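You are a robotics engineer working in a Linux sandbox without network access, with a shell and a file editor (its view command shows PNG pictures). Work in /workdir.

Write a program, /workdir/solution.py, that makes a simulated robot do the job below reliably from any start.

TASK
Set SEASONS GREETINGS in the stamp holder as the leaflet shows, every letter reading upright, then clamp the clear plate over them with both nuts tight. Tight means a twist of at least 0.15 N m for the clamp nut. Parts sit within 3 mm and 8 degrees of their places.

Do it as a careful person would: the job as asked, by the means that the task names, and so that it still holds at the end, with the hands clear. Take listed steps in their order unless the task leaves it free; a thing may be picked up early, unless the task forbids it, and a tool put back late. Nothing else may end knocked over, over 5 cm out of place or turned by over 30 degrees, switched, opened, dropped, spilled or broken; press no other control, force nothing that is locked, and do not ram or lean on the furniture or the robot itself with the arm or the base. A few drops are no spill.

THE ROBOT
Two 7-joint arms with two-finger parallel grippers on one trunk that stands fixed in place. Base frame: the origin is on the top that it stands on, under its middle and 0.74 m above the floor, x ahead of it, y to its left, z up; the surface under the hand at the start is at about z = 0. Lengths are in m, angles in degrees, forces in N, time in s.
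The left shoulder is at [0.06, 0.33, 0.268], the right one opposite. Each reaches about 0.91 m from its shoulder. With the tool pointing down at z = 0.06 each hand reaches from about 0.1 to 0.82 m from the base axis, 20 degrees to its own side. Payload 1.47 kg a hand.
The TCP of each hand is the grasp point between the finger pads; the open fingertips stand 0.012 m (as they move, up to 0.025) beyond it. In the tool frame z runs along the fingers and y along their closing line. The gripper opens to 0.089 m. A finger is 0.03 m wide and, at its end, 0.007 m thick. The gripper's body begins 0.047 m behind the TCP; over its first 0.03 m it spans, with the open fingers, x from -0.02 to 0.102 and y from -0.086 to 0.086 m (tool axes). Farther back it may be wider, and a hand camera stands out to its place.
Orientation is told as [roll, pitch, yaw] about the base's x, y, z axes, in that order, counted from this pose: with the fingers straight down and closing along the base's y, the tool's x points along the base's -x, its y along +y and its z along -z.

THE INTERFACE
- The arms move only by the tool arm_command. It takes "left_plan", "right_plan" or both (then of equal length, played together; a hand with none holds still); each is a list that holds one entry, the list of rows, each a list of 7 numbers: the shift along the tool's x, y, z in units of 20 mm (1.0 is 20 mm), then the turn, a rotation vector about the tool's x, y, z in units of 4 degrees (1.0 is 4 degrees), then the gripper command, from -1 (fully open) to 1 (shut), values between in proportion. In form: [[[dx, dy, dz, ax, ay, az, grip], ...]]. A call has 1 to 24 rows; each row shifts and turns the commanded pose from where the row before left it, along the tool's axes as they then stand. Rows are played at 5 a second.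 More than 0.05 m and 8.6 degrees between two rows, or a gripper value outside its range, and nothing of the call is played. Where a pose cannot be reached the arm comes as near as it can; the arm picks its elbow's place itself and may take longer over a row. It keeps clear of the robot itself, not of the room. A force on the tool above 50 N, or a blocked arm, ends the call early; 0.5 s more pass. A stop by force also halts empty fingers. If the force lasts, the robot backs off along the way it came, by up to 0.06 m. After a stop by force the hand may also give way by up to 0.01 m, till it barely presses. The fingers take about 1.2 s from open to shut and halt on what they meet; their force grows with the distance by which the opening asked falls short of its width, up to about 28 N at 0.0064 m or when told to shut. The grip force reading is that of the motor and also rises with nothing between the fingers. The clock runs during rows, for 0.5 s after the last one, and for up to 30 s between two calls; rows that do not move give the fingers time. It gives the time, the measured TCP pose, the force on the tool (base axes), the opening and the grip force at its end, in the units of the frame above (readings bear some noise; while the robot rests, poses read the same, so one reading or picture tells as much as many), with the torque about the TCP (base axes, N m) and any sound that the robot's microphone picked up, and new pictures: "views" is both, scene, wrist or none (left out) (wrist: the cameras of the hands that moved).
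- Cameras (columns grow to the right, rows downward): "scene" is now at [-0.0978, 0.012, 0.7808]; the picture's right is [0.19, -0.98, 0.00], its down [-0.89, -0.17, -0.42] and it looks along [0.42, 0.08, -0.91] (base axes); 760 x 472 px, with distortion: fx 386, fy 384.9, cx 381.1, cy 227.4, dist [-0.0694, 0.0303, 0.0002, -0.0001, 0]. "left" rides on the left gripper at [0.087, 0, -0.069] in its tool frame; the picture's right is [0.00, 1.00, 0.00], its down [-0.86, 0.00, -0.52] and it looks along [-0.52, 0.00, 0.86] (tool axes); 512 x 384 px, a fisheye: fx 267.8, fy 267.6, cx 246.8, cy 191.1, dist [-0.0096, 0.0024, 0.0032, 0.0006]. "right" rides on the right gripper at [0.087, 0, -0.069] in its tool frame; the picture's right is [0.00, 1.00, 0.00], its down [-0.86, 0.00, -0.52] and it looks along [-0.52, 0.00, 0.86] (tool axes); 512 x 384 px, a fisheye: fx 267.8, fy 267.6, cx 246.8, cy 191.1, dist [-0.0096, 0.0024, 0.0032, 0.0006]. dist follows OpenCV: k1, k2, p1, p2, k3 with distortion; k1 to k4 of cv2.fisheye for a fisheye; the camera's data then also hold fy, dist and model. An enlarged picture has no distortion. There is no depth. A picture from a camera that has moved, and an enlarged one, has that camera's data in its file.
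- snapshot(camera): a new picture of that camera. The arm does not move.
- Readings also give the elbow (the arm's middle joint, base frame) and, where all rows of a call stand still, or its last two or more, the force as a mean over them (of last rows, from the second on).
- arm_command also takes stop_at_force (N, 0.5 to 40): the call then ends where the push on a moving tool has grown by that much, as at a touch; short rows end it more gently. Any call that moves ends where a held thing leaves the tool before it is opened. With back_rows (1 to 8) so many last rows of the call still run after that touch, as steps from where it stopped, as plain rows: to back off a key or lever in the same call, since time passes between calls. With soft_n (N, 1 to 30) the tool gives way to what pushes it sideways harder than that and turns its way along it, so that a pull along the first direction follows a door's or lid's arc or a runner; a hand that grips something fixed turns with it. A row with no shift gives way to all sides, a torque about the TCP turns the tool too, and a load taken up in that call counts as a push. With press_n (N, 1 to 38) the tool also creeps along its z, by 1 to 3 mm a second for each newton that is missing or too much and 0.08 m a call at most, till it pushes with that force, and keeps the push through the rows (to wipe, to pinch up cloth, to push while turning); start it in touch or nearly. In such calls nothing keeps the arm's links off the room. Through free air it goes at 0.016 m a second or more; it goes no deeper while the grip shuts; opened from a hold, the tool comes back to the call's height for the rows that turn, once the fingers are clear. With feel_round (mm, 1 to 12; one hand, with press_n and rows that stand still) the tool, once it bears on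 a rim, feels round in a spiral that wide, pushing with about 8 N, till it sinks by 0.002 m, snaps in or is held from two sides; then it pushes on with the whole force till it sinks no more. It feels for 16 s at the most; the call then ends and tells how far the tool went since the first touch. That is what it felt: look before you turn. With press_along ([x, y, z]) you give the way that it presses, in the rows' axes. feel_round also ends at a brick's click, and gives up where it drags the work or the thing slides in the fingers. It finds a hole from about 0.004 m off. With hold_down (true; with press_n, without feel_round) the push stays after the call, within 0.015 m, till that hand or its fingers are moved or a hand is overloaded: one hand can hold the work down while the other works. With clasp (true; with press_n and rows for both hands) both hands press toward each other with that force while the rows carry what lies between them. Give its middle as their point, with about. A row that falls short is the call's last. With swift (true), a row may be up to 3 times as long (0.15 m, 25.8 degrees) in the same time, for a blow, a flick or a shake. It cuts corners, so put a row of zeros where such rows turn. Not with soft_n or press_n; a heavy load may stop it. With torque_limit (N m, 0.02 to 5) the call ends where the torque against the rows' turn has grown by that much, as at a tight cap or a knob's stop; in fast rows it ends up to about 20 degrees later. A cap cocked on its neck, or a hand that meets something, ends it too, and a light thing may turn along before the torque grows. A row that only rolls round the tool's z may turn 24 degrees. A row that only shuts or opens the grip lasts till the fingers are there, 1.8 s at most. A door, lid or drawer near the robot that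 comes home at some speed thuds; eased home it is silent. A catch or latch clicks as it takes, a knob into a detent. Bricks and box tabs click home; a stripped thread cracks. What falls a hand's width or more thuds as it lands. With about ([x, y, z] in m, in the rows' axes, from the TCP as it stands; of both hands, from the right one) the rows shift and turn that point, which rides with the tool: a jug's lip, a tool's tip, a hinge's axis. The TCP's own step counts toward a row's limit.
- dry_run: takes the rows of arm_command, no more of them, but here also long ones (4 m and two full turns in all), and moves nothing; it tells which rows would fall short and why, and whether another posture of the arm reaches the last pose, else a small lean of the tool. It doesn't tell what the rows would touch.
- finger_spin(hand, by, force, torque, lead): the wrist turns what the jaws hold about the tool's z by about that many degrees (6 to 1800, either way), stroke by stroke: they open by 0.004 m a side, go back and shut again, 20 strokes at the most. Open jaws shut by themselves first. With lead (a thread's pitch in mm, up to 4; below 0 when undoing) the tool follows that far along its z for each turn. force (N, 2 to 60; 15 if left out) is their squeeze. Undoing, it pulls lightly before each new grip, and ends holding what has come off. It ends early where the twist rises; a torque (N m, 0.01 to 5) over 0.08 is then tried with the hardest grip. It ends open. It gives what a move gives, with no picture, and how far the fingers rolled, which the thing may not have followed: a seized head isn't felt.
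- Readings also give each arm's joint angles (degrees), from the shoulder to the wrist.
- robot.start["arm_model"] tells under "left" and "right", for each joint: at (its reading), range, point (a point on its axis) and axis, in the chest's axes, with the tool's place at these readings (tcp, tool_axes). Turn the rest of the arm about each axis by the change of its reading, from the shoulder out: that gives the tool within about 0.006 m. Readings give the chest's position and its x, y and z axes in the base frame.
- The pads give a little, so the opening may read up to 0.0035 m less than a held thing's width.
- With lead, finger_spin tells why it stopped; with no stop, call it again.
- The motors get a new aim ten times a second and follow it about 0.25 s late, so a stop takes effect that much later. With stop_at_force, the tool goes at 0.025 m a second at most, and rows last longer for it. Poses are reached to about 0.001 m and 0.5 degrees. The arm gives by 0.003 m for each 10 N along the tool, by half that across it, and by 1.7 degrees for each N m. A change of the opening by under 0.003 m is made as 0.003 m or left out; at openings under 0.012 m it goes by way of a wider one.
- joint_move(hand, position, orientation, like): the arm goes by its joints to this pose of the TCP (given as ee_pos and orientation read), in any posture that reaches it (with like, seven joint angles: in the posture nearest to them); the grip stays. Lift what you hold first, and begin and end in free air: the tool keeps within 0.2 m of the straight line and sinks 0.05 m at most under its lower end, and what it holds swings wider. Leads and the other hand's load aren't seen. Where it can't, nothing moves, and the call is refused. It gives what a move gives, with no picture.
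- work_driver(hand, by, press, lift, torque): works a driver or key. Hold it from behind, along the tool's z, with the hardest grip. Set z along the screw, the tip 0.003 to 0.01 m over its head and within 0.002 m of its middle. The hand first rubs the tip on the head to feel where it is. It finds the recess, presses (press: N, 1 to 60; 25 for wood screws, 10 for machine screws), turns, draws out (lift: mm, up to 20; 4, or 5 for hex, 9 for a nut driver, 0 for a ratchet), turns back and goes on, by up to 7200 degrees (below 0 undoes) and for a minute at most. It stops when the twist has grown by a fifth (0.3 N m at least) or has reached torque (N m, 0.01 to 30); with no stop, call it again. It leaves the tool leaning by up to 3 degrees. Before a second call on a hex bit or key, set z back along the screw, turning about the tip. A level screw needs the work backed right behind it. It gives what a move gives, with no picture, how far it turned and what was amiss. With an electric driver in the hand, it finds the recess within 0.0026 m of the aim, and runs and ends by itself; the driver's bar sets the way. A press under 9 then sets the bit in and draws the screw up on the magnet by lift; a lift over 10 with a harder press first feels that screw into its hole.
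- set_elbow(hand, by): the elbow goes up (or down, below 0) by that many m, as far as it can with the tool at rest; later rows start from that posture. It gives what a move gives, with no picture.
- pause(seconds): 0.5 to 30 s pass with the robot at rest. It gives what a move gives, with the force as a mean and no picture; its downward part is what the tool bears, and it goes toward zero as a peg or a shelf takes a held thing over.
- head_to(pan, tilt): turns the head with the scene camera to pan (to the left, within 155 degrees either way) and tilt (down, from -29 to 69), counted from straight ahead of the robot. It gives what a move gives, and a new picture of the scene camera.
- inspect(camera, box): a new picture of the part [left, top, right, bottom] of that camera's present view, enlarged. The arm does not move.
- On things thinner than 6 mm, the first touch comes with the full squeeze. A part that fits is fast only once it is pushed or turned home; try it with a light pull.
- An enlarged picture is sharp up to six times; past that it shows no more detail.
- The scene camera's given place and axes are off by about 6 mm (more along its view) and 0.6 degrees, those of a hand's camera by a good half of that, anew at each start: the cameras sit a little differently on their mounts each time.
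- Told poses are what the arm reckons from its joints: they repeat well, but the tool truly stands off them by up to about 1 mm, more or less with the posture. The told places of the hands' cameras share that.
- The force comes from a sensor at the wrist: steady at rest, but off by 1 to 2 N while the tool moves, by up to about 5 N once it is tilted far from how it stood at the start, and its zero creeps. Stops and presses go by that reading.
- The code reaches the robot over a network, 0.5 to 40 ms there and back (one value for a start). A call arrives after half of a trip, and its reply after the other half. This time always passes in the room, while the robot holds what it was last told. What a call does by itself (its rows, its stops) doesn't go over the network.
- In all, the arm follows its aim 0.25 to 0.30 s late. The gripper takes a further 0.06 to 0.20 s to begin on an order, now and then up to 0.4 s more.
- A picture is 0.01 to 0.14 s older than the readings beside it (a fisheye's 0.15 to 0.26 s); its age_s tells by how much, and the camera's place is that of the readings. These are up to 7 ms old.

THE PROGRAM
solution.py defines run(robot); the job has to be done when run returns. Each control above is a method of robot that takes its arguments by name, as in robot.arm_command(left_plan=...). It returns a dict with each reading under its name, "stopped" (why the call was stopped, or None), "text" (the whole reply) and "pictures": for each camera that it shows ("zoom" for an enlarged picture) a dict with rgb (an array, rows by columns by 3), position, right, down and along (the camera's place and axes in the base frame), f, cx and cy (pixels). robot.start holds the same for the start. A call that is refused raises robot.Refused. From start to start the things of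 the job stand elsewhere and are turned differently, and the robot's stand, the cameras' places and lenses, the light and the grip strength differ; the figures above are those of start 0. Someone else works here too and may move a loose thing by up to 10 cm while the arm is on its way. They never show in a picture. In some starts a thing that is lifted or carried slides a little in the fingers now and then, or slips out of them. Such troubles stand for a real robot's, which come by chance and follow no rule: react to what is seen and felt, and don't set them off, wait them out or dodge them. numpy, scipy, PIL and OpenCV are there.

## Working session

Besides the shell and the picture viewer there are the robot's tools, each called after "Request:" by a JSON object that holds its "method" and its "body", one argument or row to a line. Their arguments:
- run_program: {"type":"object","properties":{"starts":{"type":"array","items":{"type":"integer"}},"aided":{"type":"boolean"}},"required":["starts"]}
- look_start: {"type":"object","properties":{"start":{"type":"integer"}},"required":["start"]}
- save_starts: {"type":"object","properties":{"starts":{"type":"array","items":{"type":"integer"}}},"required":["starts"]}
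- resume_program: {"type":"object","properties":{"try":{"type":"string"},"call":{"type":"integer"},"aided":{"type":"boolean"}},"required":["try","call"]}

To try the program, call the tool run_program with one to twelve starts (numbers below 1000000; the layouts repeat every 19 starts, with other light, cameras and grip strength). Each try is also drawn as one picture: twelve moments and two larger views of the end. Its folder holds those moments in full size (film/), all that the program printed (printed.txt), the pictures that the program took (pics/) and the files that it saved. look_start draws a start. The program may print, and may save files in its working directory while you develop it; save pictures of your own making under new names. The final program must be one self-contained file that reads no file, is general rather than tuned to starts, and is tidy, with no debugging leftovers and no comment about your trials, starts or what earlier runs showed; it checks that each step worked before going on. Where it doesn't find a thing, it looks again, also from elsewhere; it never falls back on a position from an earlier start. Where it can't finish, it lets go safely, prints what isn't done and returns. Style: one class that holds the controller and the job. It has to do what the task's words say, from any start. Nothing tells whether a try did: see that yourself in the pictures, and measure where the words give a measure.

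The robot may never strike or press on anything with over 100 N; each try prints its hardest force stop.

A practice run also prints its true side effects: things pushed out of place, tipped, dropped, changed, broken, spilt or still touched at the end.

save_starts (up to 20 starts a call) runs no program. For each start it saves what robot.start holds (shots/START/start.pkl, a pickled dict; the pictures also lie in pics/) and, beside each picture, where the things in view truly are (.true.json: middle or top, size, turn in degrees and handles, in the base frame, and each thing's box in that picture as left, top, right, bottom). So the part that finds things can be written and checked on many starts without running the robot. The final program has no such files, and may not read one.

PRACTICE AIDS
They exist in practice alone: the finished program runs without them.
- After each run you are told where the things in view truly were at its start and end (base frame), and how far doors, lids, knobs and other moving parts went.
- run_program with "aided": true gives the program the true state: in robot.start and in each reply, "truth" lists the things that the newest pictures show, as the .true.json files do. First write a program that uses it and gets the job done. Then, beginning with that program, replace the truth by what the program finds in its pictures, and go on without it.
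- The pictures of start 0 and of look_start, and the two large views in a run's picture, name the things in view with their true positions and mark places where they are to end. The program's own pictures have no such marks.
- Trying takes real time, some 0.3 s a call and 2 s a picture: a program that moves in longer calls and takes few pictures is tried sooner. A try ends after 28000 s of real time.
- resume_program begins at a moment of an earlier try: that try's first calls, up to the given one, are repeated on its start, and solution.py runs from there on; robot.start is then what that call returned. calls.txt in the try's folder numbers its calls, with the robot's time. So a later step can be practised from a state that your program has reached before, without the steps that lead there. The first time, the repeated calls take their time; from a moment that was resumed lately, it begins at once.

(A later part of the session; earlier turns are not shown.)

Request:
{"method": "resume_program", "body": {
  "try": "013_start0",
  "call": 301
}}

```text
start 0: the program ran to its end; ended at 428 s after 18 calls; force stops 0; side effects: gs plate is still touched; picture: runs/017_start0/film.png
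truly, at the start (base frame, m): peg letter s middle [0.399, 0.128, 0.028], turned -3.0 degrees; peg letter e middle [0.293, 0.307, 0.028], turned 160.0 degrees; peg letter a middle [0.233, -0.286, 0.028], turned 174.0 degrees; peg letter s middle [0.405, 0.187, 0.032], turned -90.0 degrees; peg letter o middle [0.306, -0.309, 0.028], turned 4.0 degrees; peg letter n middle [0.442, -0.265, 0.028], turned 29.0 degrees; peg letter s middle [0.445, -0.21, 0.028], turned -90.0 degrees; peg letter g middle [0.231, 0.303, 0.028], turned -90.0 degrees; peg letter r middle [0.423, -0.043, 0.028], turned 175.0 degrees; peg letter e middle [0.374, -0.301, 0.028], turned -45.0 degrees; peg letter e middle [0.371, 0.329, 0.028], turned -65.0 degrees; peg letter t middle [0.405, 0.235, 0.032], turned -180.0 degrees; peg letter i middle [0.259, -0.03, 0.028], turned -91.0 degrees; peg letter n middle [0.441, 0.272, 0.028], turned 37.0 degrees; peg letter g middle [0.254, -0.151, 0.028], turned -65.0 degrees; peg letter s middle [0.28, -0.101, 0.028], turned -173.0 degrees
truly, at the end (base frame, m): peg letter s middle [0.319, -0.071, 0.031], turned -91.0 degrees; peg letter o middle [0.361, -0.01, 0.031], turned 90.0 degrees; peg letter n middle [0.361, -0.03, 0.031], turned 90.0 degrees; peg letter s middle [0.36, 0.07, 0.031], turned -90.0 degrees; peg letter g middle [0.319, -0.051, 0.031], turned -90.0 degrees; peg letter r middle [0.319, 0.07, 0.031], turned -90.0 degrees; peg letter e middle [0.319, 0.029, 0.031], turned -90.0 degrees; peg letter e middle [0.319, 0.049, 0.031], turned -90.0 degrees; peg letter t middle [0.319, 0.01, 0.031], turned -90.0 degrees; peg letter i middle [0.319, -0.01, 0.031], turned -90.0 degrees; peg letter n middle [0.319, -0.031, 0.031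], turned -90.0 degrees; peg letter g middle [0.319, 0.09, 0.031], turned -90.0 degrees; peg letter s middle [0.361, -0.05, 0.031], turned -90.0 degrees; clear pressure plate middle [0.145, 0.188, 0.021], turned 164.0 degrees; clamp nut middle [0.133, -0.022, 0.007], turned 9.0 degrees; clamp nut middle [0.119, -0.155, 0.007], turned -46.0 degrees
the plate is not between the fingers
```

```bash
cd /workdir; cut -c14-220 runs/017*/log.txt | grep -v 'glide.*w [0-9.]* $'
```

```text
c2   travel left [300. 380. 440.] [-11. -39.  -0. 115.  -0. 104. -11.]
c11 survey nut(132,-21,6) nut(119,-155,6) plate(148,191,7)
c11 plan plate ('right', None, [148.0, 191.0, 7.0], 'tilt 28/30', [7.0, -0.0, 30.6], 'FINAL')
c12   travel right [176. 182.  77.] [ 66.  25.   2. 112.  36.  52.  58.]
c14     locate v14 sup 0.59 [149.56 186.85  13.1 ] [-1.9 -2.1 74.1]
c14 measure plate None [149.56 186.85  13.1 ] [-1.9 -2.1 74.1] tilt 3 
c14 plan plate ('right', None, [150.0, 187.0, 13.0], 'tilt 27/30', [7.0, -0.0, 30.6], 'FINAL')
c17 MISHAP in pick the plate is not between the fingers
```

```bash
cd /workdir; wc -l src/*.py dev/*.py; cat src/a_head.py src/b_geometry.py src/c_things.py
```

```text
    20 src/a_head.py
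   196 src/b_geometry.py
   168 src/c_things.py
   159 src/d_pictures.py
   243 src/d_search.py
   106 src/e_arm.py
   150 src/f_robot.py
   128 src/g_survey.py
    91 src/h_plan.py
   137 src/i_handle.py
   104 dev/base0.py
     7 dev/build.py
    61 dev/dv.py
    72 dev/fit0.py
    18 dev/glyphs.py
    21 dev/held.py
    19 dev/kin0.py
    30 dev/ld.py
    36 dev/m1.py
    24 dev/m10.py
    12 dev/m11.py
    24 dev/m12.py
    21 dev/m13.py
    17 dev/m14.py
    32 dev/m15.py
    28 dev/m16.py
    44 dev/m2.py
    22 dev/m3.py
    15 dev/m4.py
    17 dev/m5.py
    13 dev/m6.py
    13 dev/m7.py
    17 dev/m8.py
    21 dev/m9.py
    14 dev/mont.py
   282 dev/old_geometry.py
     2 dev/sub.py
    17 dev/sv.py
    16 dev/t1.py
    11 dev/t2.py
    24 dev/t3.py
    20 dev/t4.py
    22 dev/t5.py
    22 dev/t6.py
    15 dev/t7.py
    93 dev/tail.py
     7 dev/truth.py
     6 dev/x1.py
    20 dev/x2.py
    10 dev/x3.py
    18 dev/x4.py
    11 dev/x5.py
  2696 total
"""Set SEASONS GREETINGS in the stamp holder and clamp the clear plate over the letters.

The head camera finds the holder and the loose parts.  Every part is then measured from close by
with a hand camera: before it is gripped, while it is held, and after it is let go.  A part that
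can't go to its place as it lies is first set down upright on a free spot.

Lengths are in mm and angles in degrees.  A pose is a 4 x 4 matrix in the robot's base frame.
"""

import itertools
import math
from types import SimpleNamespace

import cv2
import numpy as np
from numpy.lib.stride_tricks import sliding_window_view
from scipy.optimize import least_squares
from scipy.spatial.transform import Rotation


# ------------------------------------------------------------------------------------ geometry

def frame(position=(0, 0, 0), turn=(0, 0, 0)):
    """A pose from a position and a rotation vector."""
    pose = np.eye(4)
    pose[:3, :3] = cv2.Rodrigues(np.radians(np.asarray(turn, float)))[0]
    pose[:3, 3] = position
    return pose


def inverse(pose):
    return np.linalg.inv(pose)


def moved(pose, points):
    return np.asarray(points, float) @ pose[:3, :3].T + pose[:3, 3]


def placed(pose, position):
    """The pose's axes at another position."""
    result = pose.copy()
    result[..., :3, 3] = position
    return result


def raised(pose, height):
    return frame((0, 0, height)) @ pose


def unit(vectors):
    return vectors / (np.linalg.norm(vectors, axis=-1, keepdims=True) + 1e-12)


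def rotation_vector(pose):
    return np.degrees(Rotation.from_matrix(pose[..., :3, :3]).as_rotvec())


def distance(first, second):
    return np.linalg.norm(first[..., :3, 3] - second[..., :3, 3], axis=-1)


def angle(first, second):
    """The angle between the axes of two poses."""
    cosine = (np.sum(first[..., :3, :3] * second[..., :3, :3], axis=(-2, -1)) - 1) / 2
    return np.degrees(np.arccos(np.clip(cosine, -1, 1)))


def tilt(pose):
    """The angle of a pose's z from straight up."""
    return np.degrees(np.arccos(np.clip(pose[..., 2, 2], -1, 1)))


def heading(pose):
    return math.degrees(math.atan2(pose[1, 0] - pose[0, 1], pose[0, 0] + pose[1, 1]))


def levelled(pose):
    return frame(pose[:3, 3], (0, 0, heading(pose)))


def between(first, second, share):
    """The pose that lies this share of the straight way from first to second."""
    turned = first @ frame(turn=share * rotation_vector(inverse(first) @ second))
    return placed(turned, (1 - share) * first[:3, 3] + share * second[:3, 3])


def leanings(step, most):
    """Turns that lean z evenly to all sides, by up to that much."""
    turns = []
    for lean in np.arange(0, most + 1, step):
        count = max(1, round(360 * math.sin(math.radians(lean)) / step))
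        turns += [frame(turn=(0, 0, way * 360 / count)) @ frame(turn=(lean, 0, 0))
                  for way in range(count)]
    return turns


def boxes(*ranges):
    """Solids from their x, y and z ranges, each as the map that takes the cube from -1 to 1 to it."""
    low, high = np.asarray(ranges, float).reshape(-1, 3, 2).transpose(2, 0, 1)
    return np.array([frame((a + b) / 2) @ np.diag([*np.abs(b - a) / 2, 1])
                     for a, b in zip(low, high)])


def grown(solids, margin):
    result = solids.copy()
    result[..., :3, :3] *= 1 + margin / np.linalg.norm(solids[..., :3, :3], axis=-2, keepdims=True)
    return result


def gaps(first, second):
    """How far pairs of boxes are apart along their best separating axis; below 0 they overlap."""
    edges = np.concatenate([first[:, :3, :3], second[:, :3, :3]], axis=2)
    ways = unit(edges.transpose(0, 2, 1))
    crossed = np.cross(ways[:, :3, None], ways[:, None, 3:]).reshape(-1, 9, 3)
    axes = np.concatenate([ways, unit(crossed + 1e-6 * ways[:, :1])], axis=1)
    apart = np.abs(axes @ (first - second)[:, :3, 3:])[..., 0]
    return (apart - np.abs(axes @ edges).sum(axis=2)).max(axis=1)


def clearance(groups, fixed, most):
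    """For each group of boxes, its least gap to the fixed boxes, counted up to a limit."""
    halves = np.linalg.norm(fixed[:, :3, :3], axis=1)
    radii = np.linalg.norm(groups[..., :3, :3], axis=(-2, -1))
    result = np.full(len(groups), float(most))
    for solid, half in zip(fixed, halves):
        outside = np.abs((groups[..., :3, 3] - solid[:3, 3]) @ (solid[:3, :3] / half)) - half
        group, member = np.nonzero(np.linalg.norm(np.maximum(outside, 0), axis=2) - radii < most)
        if len(group):
            near = groups[group, member]
            np.minimum.at(result, group, gaps(near, np.broadcast_to(solid, near.shape)))
    return result


def hidden(points, eye, solids):
    """Which of the points does one of the boxes hide from the eye?"""
    if not len(solids):
        return np.zeros(len(points), bool)
    to_cube = inverse(solids)
    start = to_cube[:, :3, :3] @ points.T + to_cube[:, :3, 3:]
    ray = to_cube[:, :3, :3] @ (eye - points).T + 1e-12
    near, far = (-1 - start) / ray, (1 - start) / ray
    enters, leaves = np.minimum(near, far).max(axis=1), np.maximum(near, far).min(axis=1)
    return ((enters < leaves) & (leaves > 0) & (enters < 1)).any(axis=0)


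# -------------------------------------------------------------------------------------- shapes
# A shape is a table of edge samples and the boxes that may hide them.  Each row holds a point, the
# edge's direction, the normals of the two faces that meet there, the radius that it is rounded
# by, and 1 if it shows only as an outline.

def edge_rows(start, end, spacing, first=(0, 0, 1), second=(0, 0, 1), radius=0.0, smooth=0):
    start, end = np.asarray(start, float), np.asarray(end, float)
    count = max(1, round(np.linalg.norm(end - start) / spacing))
    shares = (np.arange(count)[:, None] + 1.0) / (count + 1)
    rest = [*unit(end - start), *first, *second, radius, smooth]
    return np.hstack([start + shares * (end - start), np.tile(rest, (count, 1))])


def loop_edges(corners, height, spacing):
    """A closed line that is drawn on a level face."""
    corners = [(x, y, height) for x, y in corners]
    return np.vstack([edge_rows(a, b, spacing) for a, b in zip(corners, corners[1:] + corners[:1])])


def square_edges(x, y, half_x, half_y, height, spacing):
    corners = [(x + i * half_x, y + j * half_y) for i, j in ((-1, -1), (1, -1), (1, 1), (-1, 1))]
    return loop_edges(corners, height, spacing)


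def box_edges(solid, spacing, radius=0.0, smooth=0):
    inner = np.diag(solid)[:3] - radius
    axes, rows = np.eye(3), []
    for along, i, j in itertools.product(range(3), (-1, 1), (-1, 1)):
        first, second = i * axes[(along + 1) % 3], j * axes[(along + 2) % 3]
        centre, reach = solid[:3, 3] + (first + second) * inner, axes[along] * inner
        rows.append(edge_rows(centre - reach, centre + reach, spacing, first, second, radius, smooth))
    return np.vstack(rows)


def ring_edges(centre, radius, count, facing=1, rim=False):
    """A circle on a face that looks up (1) or down (-1); a rim also borders a cylinder's side."""
    rows = []
    for turn in np.arange(count) * 2 * np.pi / count:
        out = np.array([math.cos(turn), math.sin(turn), 0])
        rows.append([*(centre + radius * out), -out[1], out[0], 0, 0, 0, facing,
                     *(out if rim else (0, 0, facing)), 0, 0])
    return np.array(rows)


def side_edges(foot, radius, height, spacing, count=36):
    """The outline of an upright cylinder."""
    step, rows = np.pi / count, []
    for turn in np.arange(count) * 2 * step:
        first, out, second = (np.array([math.cos(t), math.sin(t), 0])
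                              for t in (turn - step, turn, turn + step))
        start = np.asarray(foot) + radius * out
        rows.append(edge_rows(start, start + (0, 0, height), spacing, first, second, smooth=1))
    return np.vstack(rows)


def seen_edges(shape, pose, eye):
    """The points and directions, in the shape's frame, of the edges that show from an eye."""
    edges, solids = shape
    eye = (eye - pose[:3, 3]) @ pose[:3, :3]
    sight = unit(eye - edges[:, :3])
    first, second = (np.sum(edges[:, k:k + 3] * sight, axis=1) > 0 for k in (6, 9))
    shown = (first != second) | (first & (edges[:, 13] == 0))
    edges, sight, outline = edges[shown], sight[shown], (first != second)[shown]
    corner = unit(edges[:, 6:9] + edges[:, 9:12])
    across = unit(np.cross(edges[:, 3:6], sight))
    across *= np.sign(np.sum(across * corner, axis=1))[:, None]
    points = edges[:, :3] + edges[:, 12:13] * np.where(outline[:, None], across, corner)
    shown = ~hidden(points, eye, solids)
    return points[shown], edges[shown, 3:6]


# ---------------------------------------------------------------------------------- the things

# The letters' outlines in tenths of a mm, to the right and up from the middle of a peg's face.
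OUTLINES = {
    "A": "-13,51 -49,-51 -29,-51 -19,-25 19,-25 29,-51 49,-51 13,51; 0,35 14,-9 -14,-9",
    "E": "-40,51 -40,-51 43,-51 43,-35 -19,-35 -19,-8 36,-8 36,8 -19,8 -19,35 40,35 40,51",
    "G": "20,51 -7,53 -22,48 -39,36 -49,10 -49,-9 -38,-36 -20,-50 -3,-53 21,-52 51,-35 51,2 7,2 "
         "7,-13 32,-13 32,-29 9,-37 -7,-36 -25,-19 -28,-5 -27,13 -14,32 11,36 30,21 49,27 37,44",
    "I": "-11,51 -11,-51 11,-51 11,51",
    "N": "-43,51 -43,-51 -24,-51 -24,27 18,-51 43,-51 43,51 24,51 24,-27 -18,51",
    "O": "0,53 -22,49 -41,35 -51,10 -51,-10 -41,-35 -22,-49 0,-53 22,-49 41,-35 51,-10 51,10 41,35 "
         "22,49; -9,36 9,36 25,23 30,0 25,-23 9,-36 -9,-36 -25,-23 -30,0 -25,23",
    "R": "-44,51 -44,-51 -23,-51 -23,-12 3,-12 27,-51 50,-51 23,-8 35,-2 44,12 44,29 33,46 17,51; "
         "-23,35 8,35 22,28 23,14 10,4 -23,4",
    "S": "-24,49 -40,34 -41,20 -33,4 -23,-1 18,-12 23,-20 22,-30 13,-36 -7,-37 -18,-33 -26,-23 "
         "-45,-26 -33,-46 -13,-53 12,-53 33,-46 43,-29 43,-15 39,-6 24,5 -15,16 -20,21 -20,29 "
         "-11,37 4,38 16,33 21,24 40,27 34,43 15,52 -7,53",
    "T": "-43,51 -43,35 -11,35 -11,-51 11,-51 11,35 43,35 43,51",
}
GLYPHS = {letter: [np.array([pair.split(",") for pair in loop.split()], float)[:, ::-1] * (0.1012, -0.1012)
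                   for loop in text.split(";")] for letter, text in OUTLINES.items()}

# The jig's frame lies on the table under the holder's middle, with x away from the robot.
MAT_TOP, RACK_TOP, HOLDER_TOP = 10.0, 27.0, 32.0
PEG_SEAT, PLATE_SEAT, NUT_SEAT = 40.0, 51.0, 57.0
SOCKETS = [(letter, x, 10 * (len(word) - 1) - 20 * index)
           for word, x in (("SEASONS", 21), ("GREETINGS", -21)) for index, letter in enumerate(word)]
STUDS, STUD_TOP = (110, -110), 62.0
RACK_HOLES = [(x, side * y) for x in (-45, 10, 65) for y in (177, 225, 273) for side in (1, -1)][:-2]
JIG_SOLIDS = boxes(
    (-700, 400, -700, 900, -50, 0),                                         # table
    (-160, 120, -320, 320, 0, MAT_TOP),                                     # mat
    (-42, 42, -129, 129, 0, HOLDER_TOP),                                    # holder
    *[(-3, 3, y - 3, y + 3, 0, STUD_TOP) for y in STUDS],
    *[(-58, 78, side * 161, side * 288, 0, RACK_TOP) for side in (1, -1)],  # racks
    *[(-136, -84, side * 75, side * 83, 0, 16) for side in (1, -1)])        # rails
ROOM_SOLIDS = boxes(
    (350, 400, -700, 900, 0, 1200),                                         # back wall
    (-700, 400, -640, -590, 0, 1200),                                       # right wall
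    (30, 350, 500, 900, 0, 120))                                            # tub
HOLDER_SHAPE = (np.vstack([square_edges(x, y, 5.75, 5.75, HOLDER_TOP - 0.9, 4) for _, x, y in SOCKETS]
                          + [square_edges(0, 0, 37, 124, HOLDER_TOP, 6)]), ())

# The leaflet's frame lies in the middle of its lower edge, with z out of the page and x up it.
LEAFLET_LEAN = frame(turn=(0, -58, 0))
LEAFLET_SOLIDS = boxes((-30, 300, -215, 215, -170, 0))
LEAFLET_SHAPE = (square_edges(150, 0, 150, 214, 0, 8), ())

# A peg's frame lies in the middle of its head, with z out of the letter and x up the letter.
# A nut's frame lies in its middle, and the plate's in the middle of its upper face.
PEG_SOLIDS = boxes((-8.1, 8.1, -8.1, 8.1, -7.8, 8.1), (-5.55, 5.55, -5.55, 5.55, -26.3, -7),
                   (-5, 5, -5, 5, -27, -26))
PEG_SHAPE = (np.vstack([box_edges(PEG_SOLIDS[0], 2, 0.6), box_edges(PEG_SOLIDS[1], 2, 0.3)]),
             grown(PEG_SOLIDS[:2], -0.35))
LETTER_SHAPES = {letter: (np.vstack([PEG_SHAPE[0]] + [loop_edges(loop, 8.1, 1.5) for loop in loops]),
                          PEG_SHAPE[1]) for letter, loops in GLYPHS.items()}
NUT_SOLIDS = boxes((-12.4, 12.4, -5, 5, -6, 6), (-5, 5, -12.4, 12.4, -6, 6), (-10, 10, -10, 10, -6, 6))
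NUT_SHAPE = (np.vstack([ring_edges((0, 0, 6 * side), radius, count, side, rim) for side in (1, -1)
                        for radius, count, rim in ((11.8, 36, True), (3.3, 14, False))]
                       + [side_edges((0, 0, -5), 12.4, 10, 2)]), ())
PLATE_SOLIDS = boxes((-8, 8, -54, 54, 0, 25), (-31, 31, -124, 124, -3, 0))
PLATE_SHAPE = (np.vstack([box_edges(PLATE_SOLIDS[0], 3, 1.5, smooth=1), square_edges(0, 0, 31, 124, 0, 8)]
                         + [ring_edges((0, y, 0), 4.2, 14) for y in STUDS]), grown(PLATE_SOLIDS[:1], -0.8))


# ------------------------------------------------------------------------------------ the grip

HANDS = ("left", "right")
FINGERTIP, FINGER_HALF, WIDEST = 24.5, 15.0, 89.0
TOOL_DOWN = frame(turn=(0, 180, 0))
HAND_CAMERA = frame((87, 0, -69), (0, -31.2, 0)) @ frame(turn=(0, 0, 90))
PARKED = {"left": frame((300, 380, 440), (0, 0, 180)) @ TOOL_DOWN,
          "right": frame((300, -350, 440), (0, 0, 180)) @ TOOL_DOWN}
STILL = (0, 0, 0, 0, 0, 0)
PLAY = 10           # how much wider than a part the fingers open
STANDOFF = 45       # how far the hand stays back to look at a part
TRUNK_SOLIDS = boxes((-58, 58, -58, 58, 0, 65), (-95, 78, -32, 32, 0, 115), (-95, 20, -40, 40, 0, 800),
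                     *[(60 - half, 60 + half, y - half, y + half, low, top) for y in (330, -330)
                       for half, low, top in ((66, 0, 20), (52, 0, 110), (95, 110, 350))])


def gripper_solids(width, play=0):
    """The fingers as they open by the play, their links, the body and the camera, in the tool's frame."""
    inner = (width + play) / 2
    fingers = [(-half, half, side * width / 2, side * (inner + thickness), back, front) for side in (1, -1)
               for half, thickness, back, front in ((15.5, 7, -16, FINGERTIP), (12, 13, -30, 17))]
    return boxes(*fingers, (-15, 15, -inner - 56, inner + 56, -75, -20), (-26, 26, -58, 58, -80, -44),
                 (-43, 43, -58, 58, -190, -75), (-62, -30, -30, 30, -126, -78),
                 (30, 114, -20, 20, -190, -62))


def grip_table(faces, leans, shifts, depths):
    """Ways to hold a part: the tool's pose on it, its width, the lean, and how well the pads cover it.

    Each face pair is told by a pose between them with y across, its distance, and its half sizes.
    """
    rows = []
    ticks = np.array([(x, 0, z) for x in np.linspace(-0.9, 0.9, 7) for z in np.linspace(-0.9, 0.9, 7)])
    for family, ((middle, width, half), lean) in enumerate(itertools.product(faces, leans)):
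        turn = frame(turn=(0, lean, 0)) @ TOOL_DOWN
        face = moved(inverse(turn), ticks * half)
        for shift, depth in itertools.product(shifts, depths):
            covered = np.mean((np.abs(face[:, 0] - shift) < FINGER_HALF - 1) & (face[:, 2] < depth - 0.5))
            if covered > 0.3:
                rows.append((middle @ turn @ frame((shift, 0, depth - FINGERTIP)), width, abs(lean),
                             covered - 0.01 * abs(shift) - 0.015 * max(depth - 4, 0), family))
    return SimpleNamespace(**dict(zip(("poses", "widths", "leans", "holds", "families"), map(np.array, zip(*rows)))))


ALL_ROUND = np.arange(-180, 180, 7.5)
PEG_FACES = [(frame(turn=(0, 0, way)), 16.0, (8, 0, 8)) for way in (0, 90, 180, 270)] + [
    (frame((0, 0, -9.5), (way, 0, 0)), 35.0, (5, 0, 5)) for way in (90, -90)]
NUT_FACES = [(frame(turn=(0, 0, way)), 24.5, (5, 0, 6)) for way in range(0, 360, 15)]
PLATE_FACES = [(frame((0, 0, 14), (0, 0, way)), 16.0, (14, 0, 11)) for way in (90, 270)]

# What is known of each kind of part.  "foot" is the height of its frame when it stands upright,
# "entry" how far it sinks into its place, "field" half the width of a picture of it, "seats" where
# the jig may hold it, and "inside" holds points that have its own colour from any side.
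KINDS = {
    "peg": SimpleNamespace(
        solids=PEG_SOLIDS, shape=PEG_SHAPE, foot=27.0, entry=HOLDER_TOP + 27 - PEG_SEAT, field=40, least=0.5,
        seats=np.array([(x, y, PEG_SEAT) for _, x, y in SOCKETS] + [(x, y, 41) for x, y in RACK_HOLES]),
        inside=np.array([(x, y, z) for x in (-3, 3) for y in (-3, 3) for z in (-4, -9, -14, -18, -22)]),
        grips=grip_table(PEG_FACES, ALL_ROUND, (-12, -9, -6, 0, 6, 9, 12), (0.5, 2, 4, 6, 9))),
    "nut": SimpleNamespace(
        solids=NUT_SOLIDS, shape=NUT_SHAPE, foot=6.0, entry=STUD_TOP + 6 - NUT_SEAT, field=40, least=0.5,
        seats=np.array([(0, y, NUT_SEAT) for y in STUDS]), inside=ring_edges((0, 0, 0), 9, 20)[:, :3],
        grips=grip_table(NUT_FACES, ALL_ROUND[12:37], (-11, -8, 0, 8, 11), (2, 4, 6.5))),
    "plate": SimpleNamespace(
        solids=PLATE_SOLIDS, shape=PLATE_SHAPE, foot=3.0, entry=STUD_TOP + 3 - PLATE_SEAT, field=100, least=0.3,
        seats=np.array([(0, 0, PLATE_SEAT)]),
        inside=np.array([(x, y, 15) for x in (-4, 4) for y in range(-48, 49, 6)]),
        grips=grip_table(PLATE_FACES, (-30, -22.5, -15, -7.5, 0, 7.5, 15, 22.5, 30), (0,), (2, 6))),
}


def new_part(kind, pose, letter=None):
    return SimpleNamespace(kind=kind, pose=pose, letter=letter, fixed=False)


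def solids_of(part):
    return part.pose @ KINDS[part.kind].solids


def corners_of(solids):
    cube = np.array([(*corner, 1) for corner in itertools.product((-1, 1), repeat=3)])
    return (cube @ solids.transpose(0, 2, 1))[..., :3]


# Where the parts belong in the jig's frame, in the leaflet's order.
PLACES = ([new_part("peg", frame((x, y, PEG_SEAT)), letter) for letter, x, y in SOCKETS]
          + [new_part("plate", frame((0, 0, PLATE_SEAT)))]
          + [new_part("nut", frame((0, y, NUT_SEAT))) for y in STUDS])


def right_turns(place):
    """The turns about z that leave a part looking the same."""
    if place.kind == "nut":
        return range(0, 360, 15)
    return (0, 180) if place.letter in (None, "I", "N", "O") else (0,)


def floor_under(jig, point):
    """The height of the table, mat, holder or rack under a point."""
    inside = np.abs(inverse(jig @ JIG_SOLIDS) @ np.append(point, 1))[:, :2].max(axis=1) < 1
    return max((JIG_SOLIDS[:, 2, 2] + JIG_SOLIDS[:, 2, 3])[inside], default=0.0)
```

```bash
cd /workdir; ls runs; ls runs/017*; cat runs/017*/log.txt | cut -c1-400 | tail -40; cat dev/tail.py dev/x4.py
```

```text
002_start0
003_start0
004_start0
005_start0
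006_start1
006_start14
006_start15
006_start17
006_start18
006_start2
006_start5
006_start7
006_start8
006_start9
007_start0
008_start0
009_start0
010_start0
011_start0
012_start0
013_start0
014_start0
015_start0
016_start0
017_start0
calls.txt
film
film.png
fits.pkl
log.txt
pics
prepared.pkl
printed.txt
solution.py
v0003.pkl
v0004.pkl
v0005.pkl
v0006.pkl
v0007.pkl
v0008.pkl
v0009.pkl
v0010.pkl
v0011.pkl
v0014.pkl
 418.4     5 c2   travel left [300. 380. 440.] [-11. -39.  -0. 115.  -0. 104. -11.]
 418.4    15 c11 survey nut(132,-21,6) nut(119,-155,6) plate(148,191,7)
 418.4    15 c11 plan plate ('right', None, [148.0, 191.0, 7.0], 'tilt 28/30', [7.0, -0.0, 30.6], 'FINAL')
 422.4    18 c12   travel right [176. 182.  77.] [ 66.  25.   2. 112.  36.  52.  58.]
 423.3    19 c13   glide right err [-0.4  0.2 -0.1] [0.1 0.3 0. ] z 76.8 F [0.0, -0.2, 0.4] w 25.9 
 423.3    24 c14     locate v14 sup 0.59 [149.56 186.85  13.1 ] [-1.9 -2.1 74.1]
 423.3    24 c14 measure plate None [149.56 186.85  13.1 ] [-1.9 -2.1 74.1] tilt 3 
 423.3    24 c14 plan plate ('right', None, [150.0, 187.0, 13.0], 'tilt 27/30', [7.0, -0.0, 30.6], 'FINAL')
 424.6    25 c15   glide right err [-0.1 -0.4  0.1] [ 0.2 -0.3 -0.3] z 63.1 F [-0.1, -0.2, 0.2] w 25.9 
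 426.6    27 c16   glide right err [ 0.1 -0.  -0.3] [-0.3  0.3  0.2] z 43.2 F [-0.3, -0.3, 0.4] w 25.9 
 427.9    30 c17 MISHAP in pick the plate is not between the fingers
# ---- development only
import time as _time, pickle as _pickle, json as _json, os as _os
np.set_printoptions(precision=2, suppress=True, linewidth=200)
_LOG = open('log.txt', 'w'); _N = [0]; _T0 = _time.time(); _JOB = [None]; _VIEWS = {}
def log(*a):
    j = _JOB[0]
    print('%6.1f' % (j.reading['clock'] if j else 0), '%5.0f' % (_time.time() - _T0), 'c%d' % _N[0], *a, file=_LOG, flush=True)
def ps(p): return '%s %s' % (np.round(p[:3, 3], 2), np.round(rotation_vector(p), 1))
def _wrap(name, after=None, before=None):
    f = getattr(StampJob, name, None)
    if f is None: return
    def g(self, *a, **k):
        _JOB[0] = self
        if before: before(self, *a, **k)
        try: r = f(self, *a, **k)
        except Mishap as e:
            if not getattr(e, 'told', 0): log('MISHAP in', name, e); e.told = 1
            raise
        if after: after(self, r, *a, **k)
        return r
    setattr(StampJob, name, g)
def _call(self, r, control, **k):
    _N[0] += 1
    if r.get('stopped'): log('  stopped', control, r['stopped'][:60] if 'as much as was asked' in r['stopped'] else r['stopped'], [self.reading[h + '_ft_force'] for h in HANDS])
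    if 'press_n' in k or control not in ('arm_command', 'inspect', 'joint_move', 'head_to', 'pause') or any(w in r['text'] for w in ('thud', 'crack', 'click', 'heard')): log('  text', ' | '.join(l for l in r['text'].split('\n') if not l.startswith(('left_', 'right_', 'chest', 'head pan', 'clock')))[:500])
    if r.get('truth'): self._truth = r['truth']
_wrap('call', _call)
def _look(self, v, camera, *a, **k):
    v.id = _N[0]
    _pickle.dump(SimpleNamespace(**{**vars(v), 'image': cv2.imencode('.jpg', v.image.astype(np.uint8), [1, 97])[1], 'camera': camera, 'tool': self.tool(camera) if camera in HANDS else None, 'jig': self.jig}), open('v%04d.pkl' % _N[0], 'wb'))
_wrap('look', _look)
def _glide(self, r, hand, target, **k):
    log('  glide', hand, 'err', np.round((self.tool(hand) - target)[:3, 3], 1), np.round(rotation_vector(self.tool(hand) @ inverse(target)), 1), 'z %.1f' % self.tool(hand)[2, 3], 'F', self.reading[hand + '_ft_force'], 'w %.1f' % self.width(hand), '' if r else 'STOP')
_wrap('glide', _glide)
_wrap('travel', lambda self, r, hand, t: log('  travel', hand, np.round(t[:3, 3]), np.round(self.joints(hand))))
def _near(self, pose):
    tr = getattr(self, '_truth', None) or []
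    if isinstance(tr, dict): tr = tr.get('things', [])
    c = moved(pose, (0, 0, -9.5))
    t = min(tr, key=lambda t: np.linalg.norm(np.array(t['centre']) * 1e3 - c), default=None)
    return '' if t is None else 'truth %s d%s yaw %s tilt %s' % (t['name'][-1], np.round(c - np.array(t['centre']) * 1e3, 1), t.get('yaw'), t.get('tilt'))
_wrap('measure', lambda self, r, hand, part: log('measure', part.kind, part.letter, ps(part.pose), 'tilt %.0f' % tilt(part.pose), _near(self, part.pose) if part.kind == 'peg' else ''))
_wrap('sight_held', lambda self, r, goal, *a: log('held', 'shift', ps(inverse(self.held.grip) @ self._g0), 'goal', np.round((r - goal)[:3, 3], 2), _near(self, self.tool(self.held.hand) @ inverse(self.held.grip))), lambda self, *a: setattr(self, '_g0', self.held.grip))
def _plan(self, p, place):
    log('plan', place.letter or place.kind, None if p is None else (p.hand, p.part.letter, np.round(p.part.pose[:3, 3]).tolist(), 'tilt %.0f/%.0f' % (180 - tilt(p.part.pose @ p.grip), 180 - tilt(p.goal @ p.grip)), np.round(inverse(p.grip)[:3, 3], 1).tolist(), 'FINAL' if p.place else ('aside', np.round(p.goal[:3, 3]).tolist(), round(float(tilt(p.goal))))))
_wrap('plan_for', _plan)
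_wrap('calibrate_hand', lambda self, r, hand: log('calib', hand, ps(self.mounts[hand]), 'jig', ps(r)))
_wrap('prepare', lambda self, r: log('prepared', ps(self.mounts['scene']), 'leaflet', ps(inverse(self.jig) @ self.leaflet @ inverse(LEAFLET_LEAN))))
_wrap('survey', lambda self, r: log('survey', ' '.join('%s(%.0f,%.0f,%.0f%s)' % (p.letter or p.kind, *p.pose[:3, 3], ' t%.0f' % tilt(p.pose) if tilt(p.pose) > 5 else '') for p in self.parts if not p.fixed)))
for _n in ('pick', 'put', 'fill', 'reach'): _wrap(_n)
_fit, _locate, _depth = fit_shape, locate, [0]
def _record(name, view, shape, r):
    if not _depth[0] and getattr(view, 'id', None) and view.image.shape[1] < 700:
        log('   ', name, 'v%d' % view.id, 'sup %.2f' % r[1], ps(r[0]))
        pts = seen_edges(shape, r[0], view.pose[:3, 3])[0]; pts = moved(r[0], pts)
        _pickle.dump((view.id, project(view, pts[shows(view, pts)]).astype(np.float32), r[1]), open('fits.pkl', 'ab'))
def fit_shape(view, shape, *a, **k):
    r = _fit(view, shape, *a, **k); _record('fit', view, shape, r); return r
def locate(view, shape, *a, **k):
    _depth[0] += 1
    try: r = _locate(view, shape, *a, **k)
    finally: _depth[0] -= 1
    _record('locate', view, shape, r); return r
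_init = StampJob.__init__
def _init2(self, robot):
    if 'arm_model' not in robot.start or len(robot.start.get('pictures') or {}) < 3:
        st = _pickle.load(open('/workdir/shots/0/start.pkl', 'rb'))
        class R:
            start = {**st, **{k: v for k, v in robot.pause(seconds=0.5).items() if k != 'pictures'}}
            def __getattr__(s, n): return getattr(robot, n)
        return _init(self, R())
    _init(self, robot)
StampJob.__init__ = _init2

def resumed(robot, run):
    import glob, re
    job = StampJob(robot); _JOB[0] = job
    D = glob.glob('/workdir/runs/%s*' % run)[0]
    if _os.path.exists(D + '/prepared.pkl'):
        job.mounts, job.jig, job.leaflet, job.lenses = _pickle.load(open(D + '/prepared.pkl', 'rb'))
    else:
        for f in sorted(glob.glob(D + '/v*.pkl'))[12:]:
            v = _pickle.load(open(f, 'rb')); job.jig = v.jig
            if v.tool is not None: job.mounts[v.camera] = inverse(v.tool @ HAND_CAMERA) @ v.pose
        a = [np.array(t.split(), float) for t in re.findall(r'\[(.*?)\]', [l for l in open(D + '/log.txt') if ' prepared ' in l][0])]
        job.mounts['scene'] = frame(a[0], a[1]); job.leaflet = job.jig @ frame(a[2], a[3]) @ LEAFLET_LEAN
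        job.lenses = {**job.lenses, **job.call('head_to', pan=0, tilt=62)['pictures']}
    _pickle.dump((job.mounts, job.jig, job.leaflet, job.lenses), open('prepared.pkl', 'wb'))
    return job
def assume(job, count):
    for place in PLACES[:count]:
        job.parts.append(new_part(place.kind, job.jig @ place.pose, place.letter)); job.parts[-1].fixed = True
_wrap('prepare', lambda self, r: _pickle.dump((self.mounts, self.jig, self.leaflet, self.lenses), open('prepared.pkl', 'wb')))
def run(robot):
    job = resumed(robot, '013'); assume(job, 16)
    try:
        job.survey()
        job.fill(PLACES[16])
        StampJob.put = put_nut
        job.fill(PLACES[17])
    except Mishap as e: print(e)
def put_nut(self, plan):
    hand, part = plan.hand, plan.part
    entry = KINDS[part.kind].entry
    self.reach(hand, raised(plan.goal, entry + 24) @ self.held.grip)
    goal = self.sight_held(plan.goal, True)
    self.glide(hand, raised(goal, entry + 4) @ self.held.grip)
    self.glide(hand, raised(goal, entry - 4) @ self.held.grip, step=1, stop_at_force=3)
    log('nut at', ps(self.tool(hand) @ inverse(self.held.grip)), 'goal', ps(goal))
    self.look(hand, goal[:3, 3], 40)
    raise Mishap('stop')
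```

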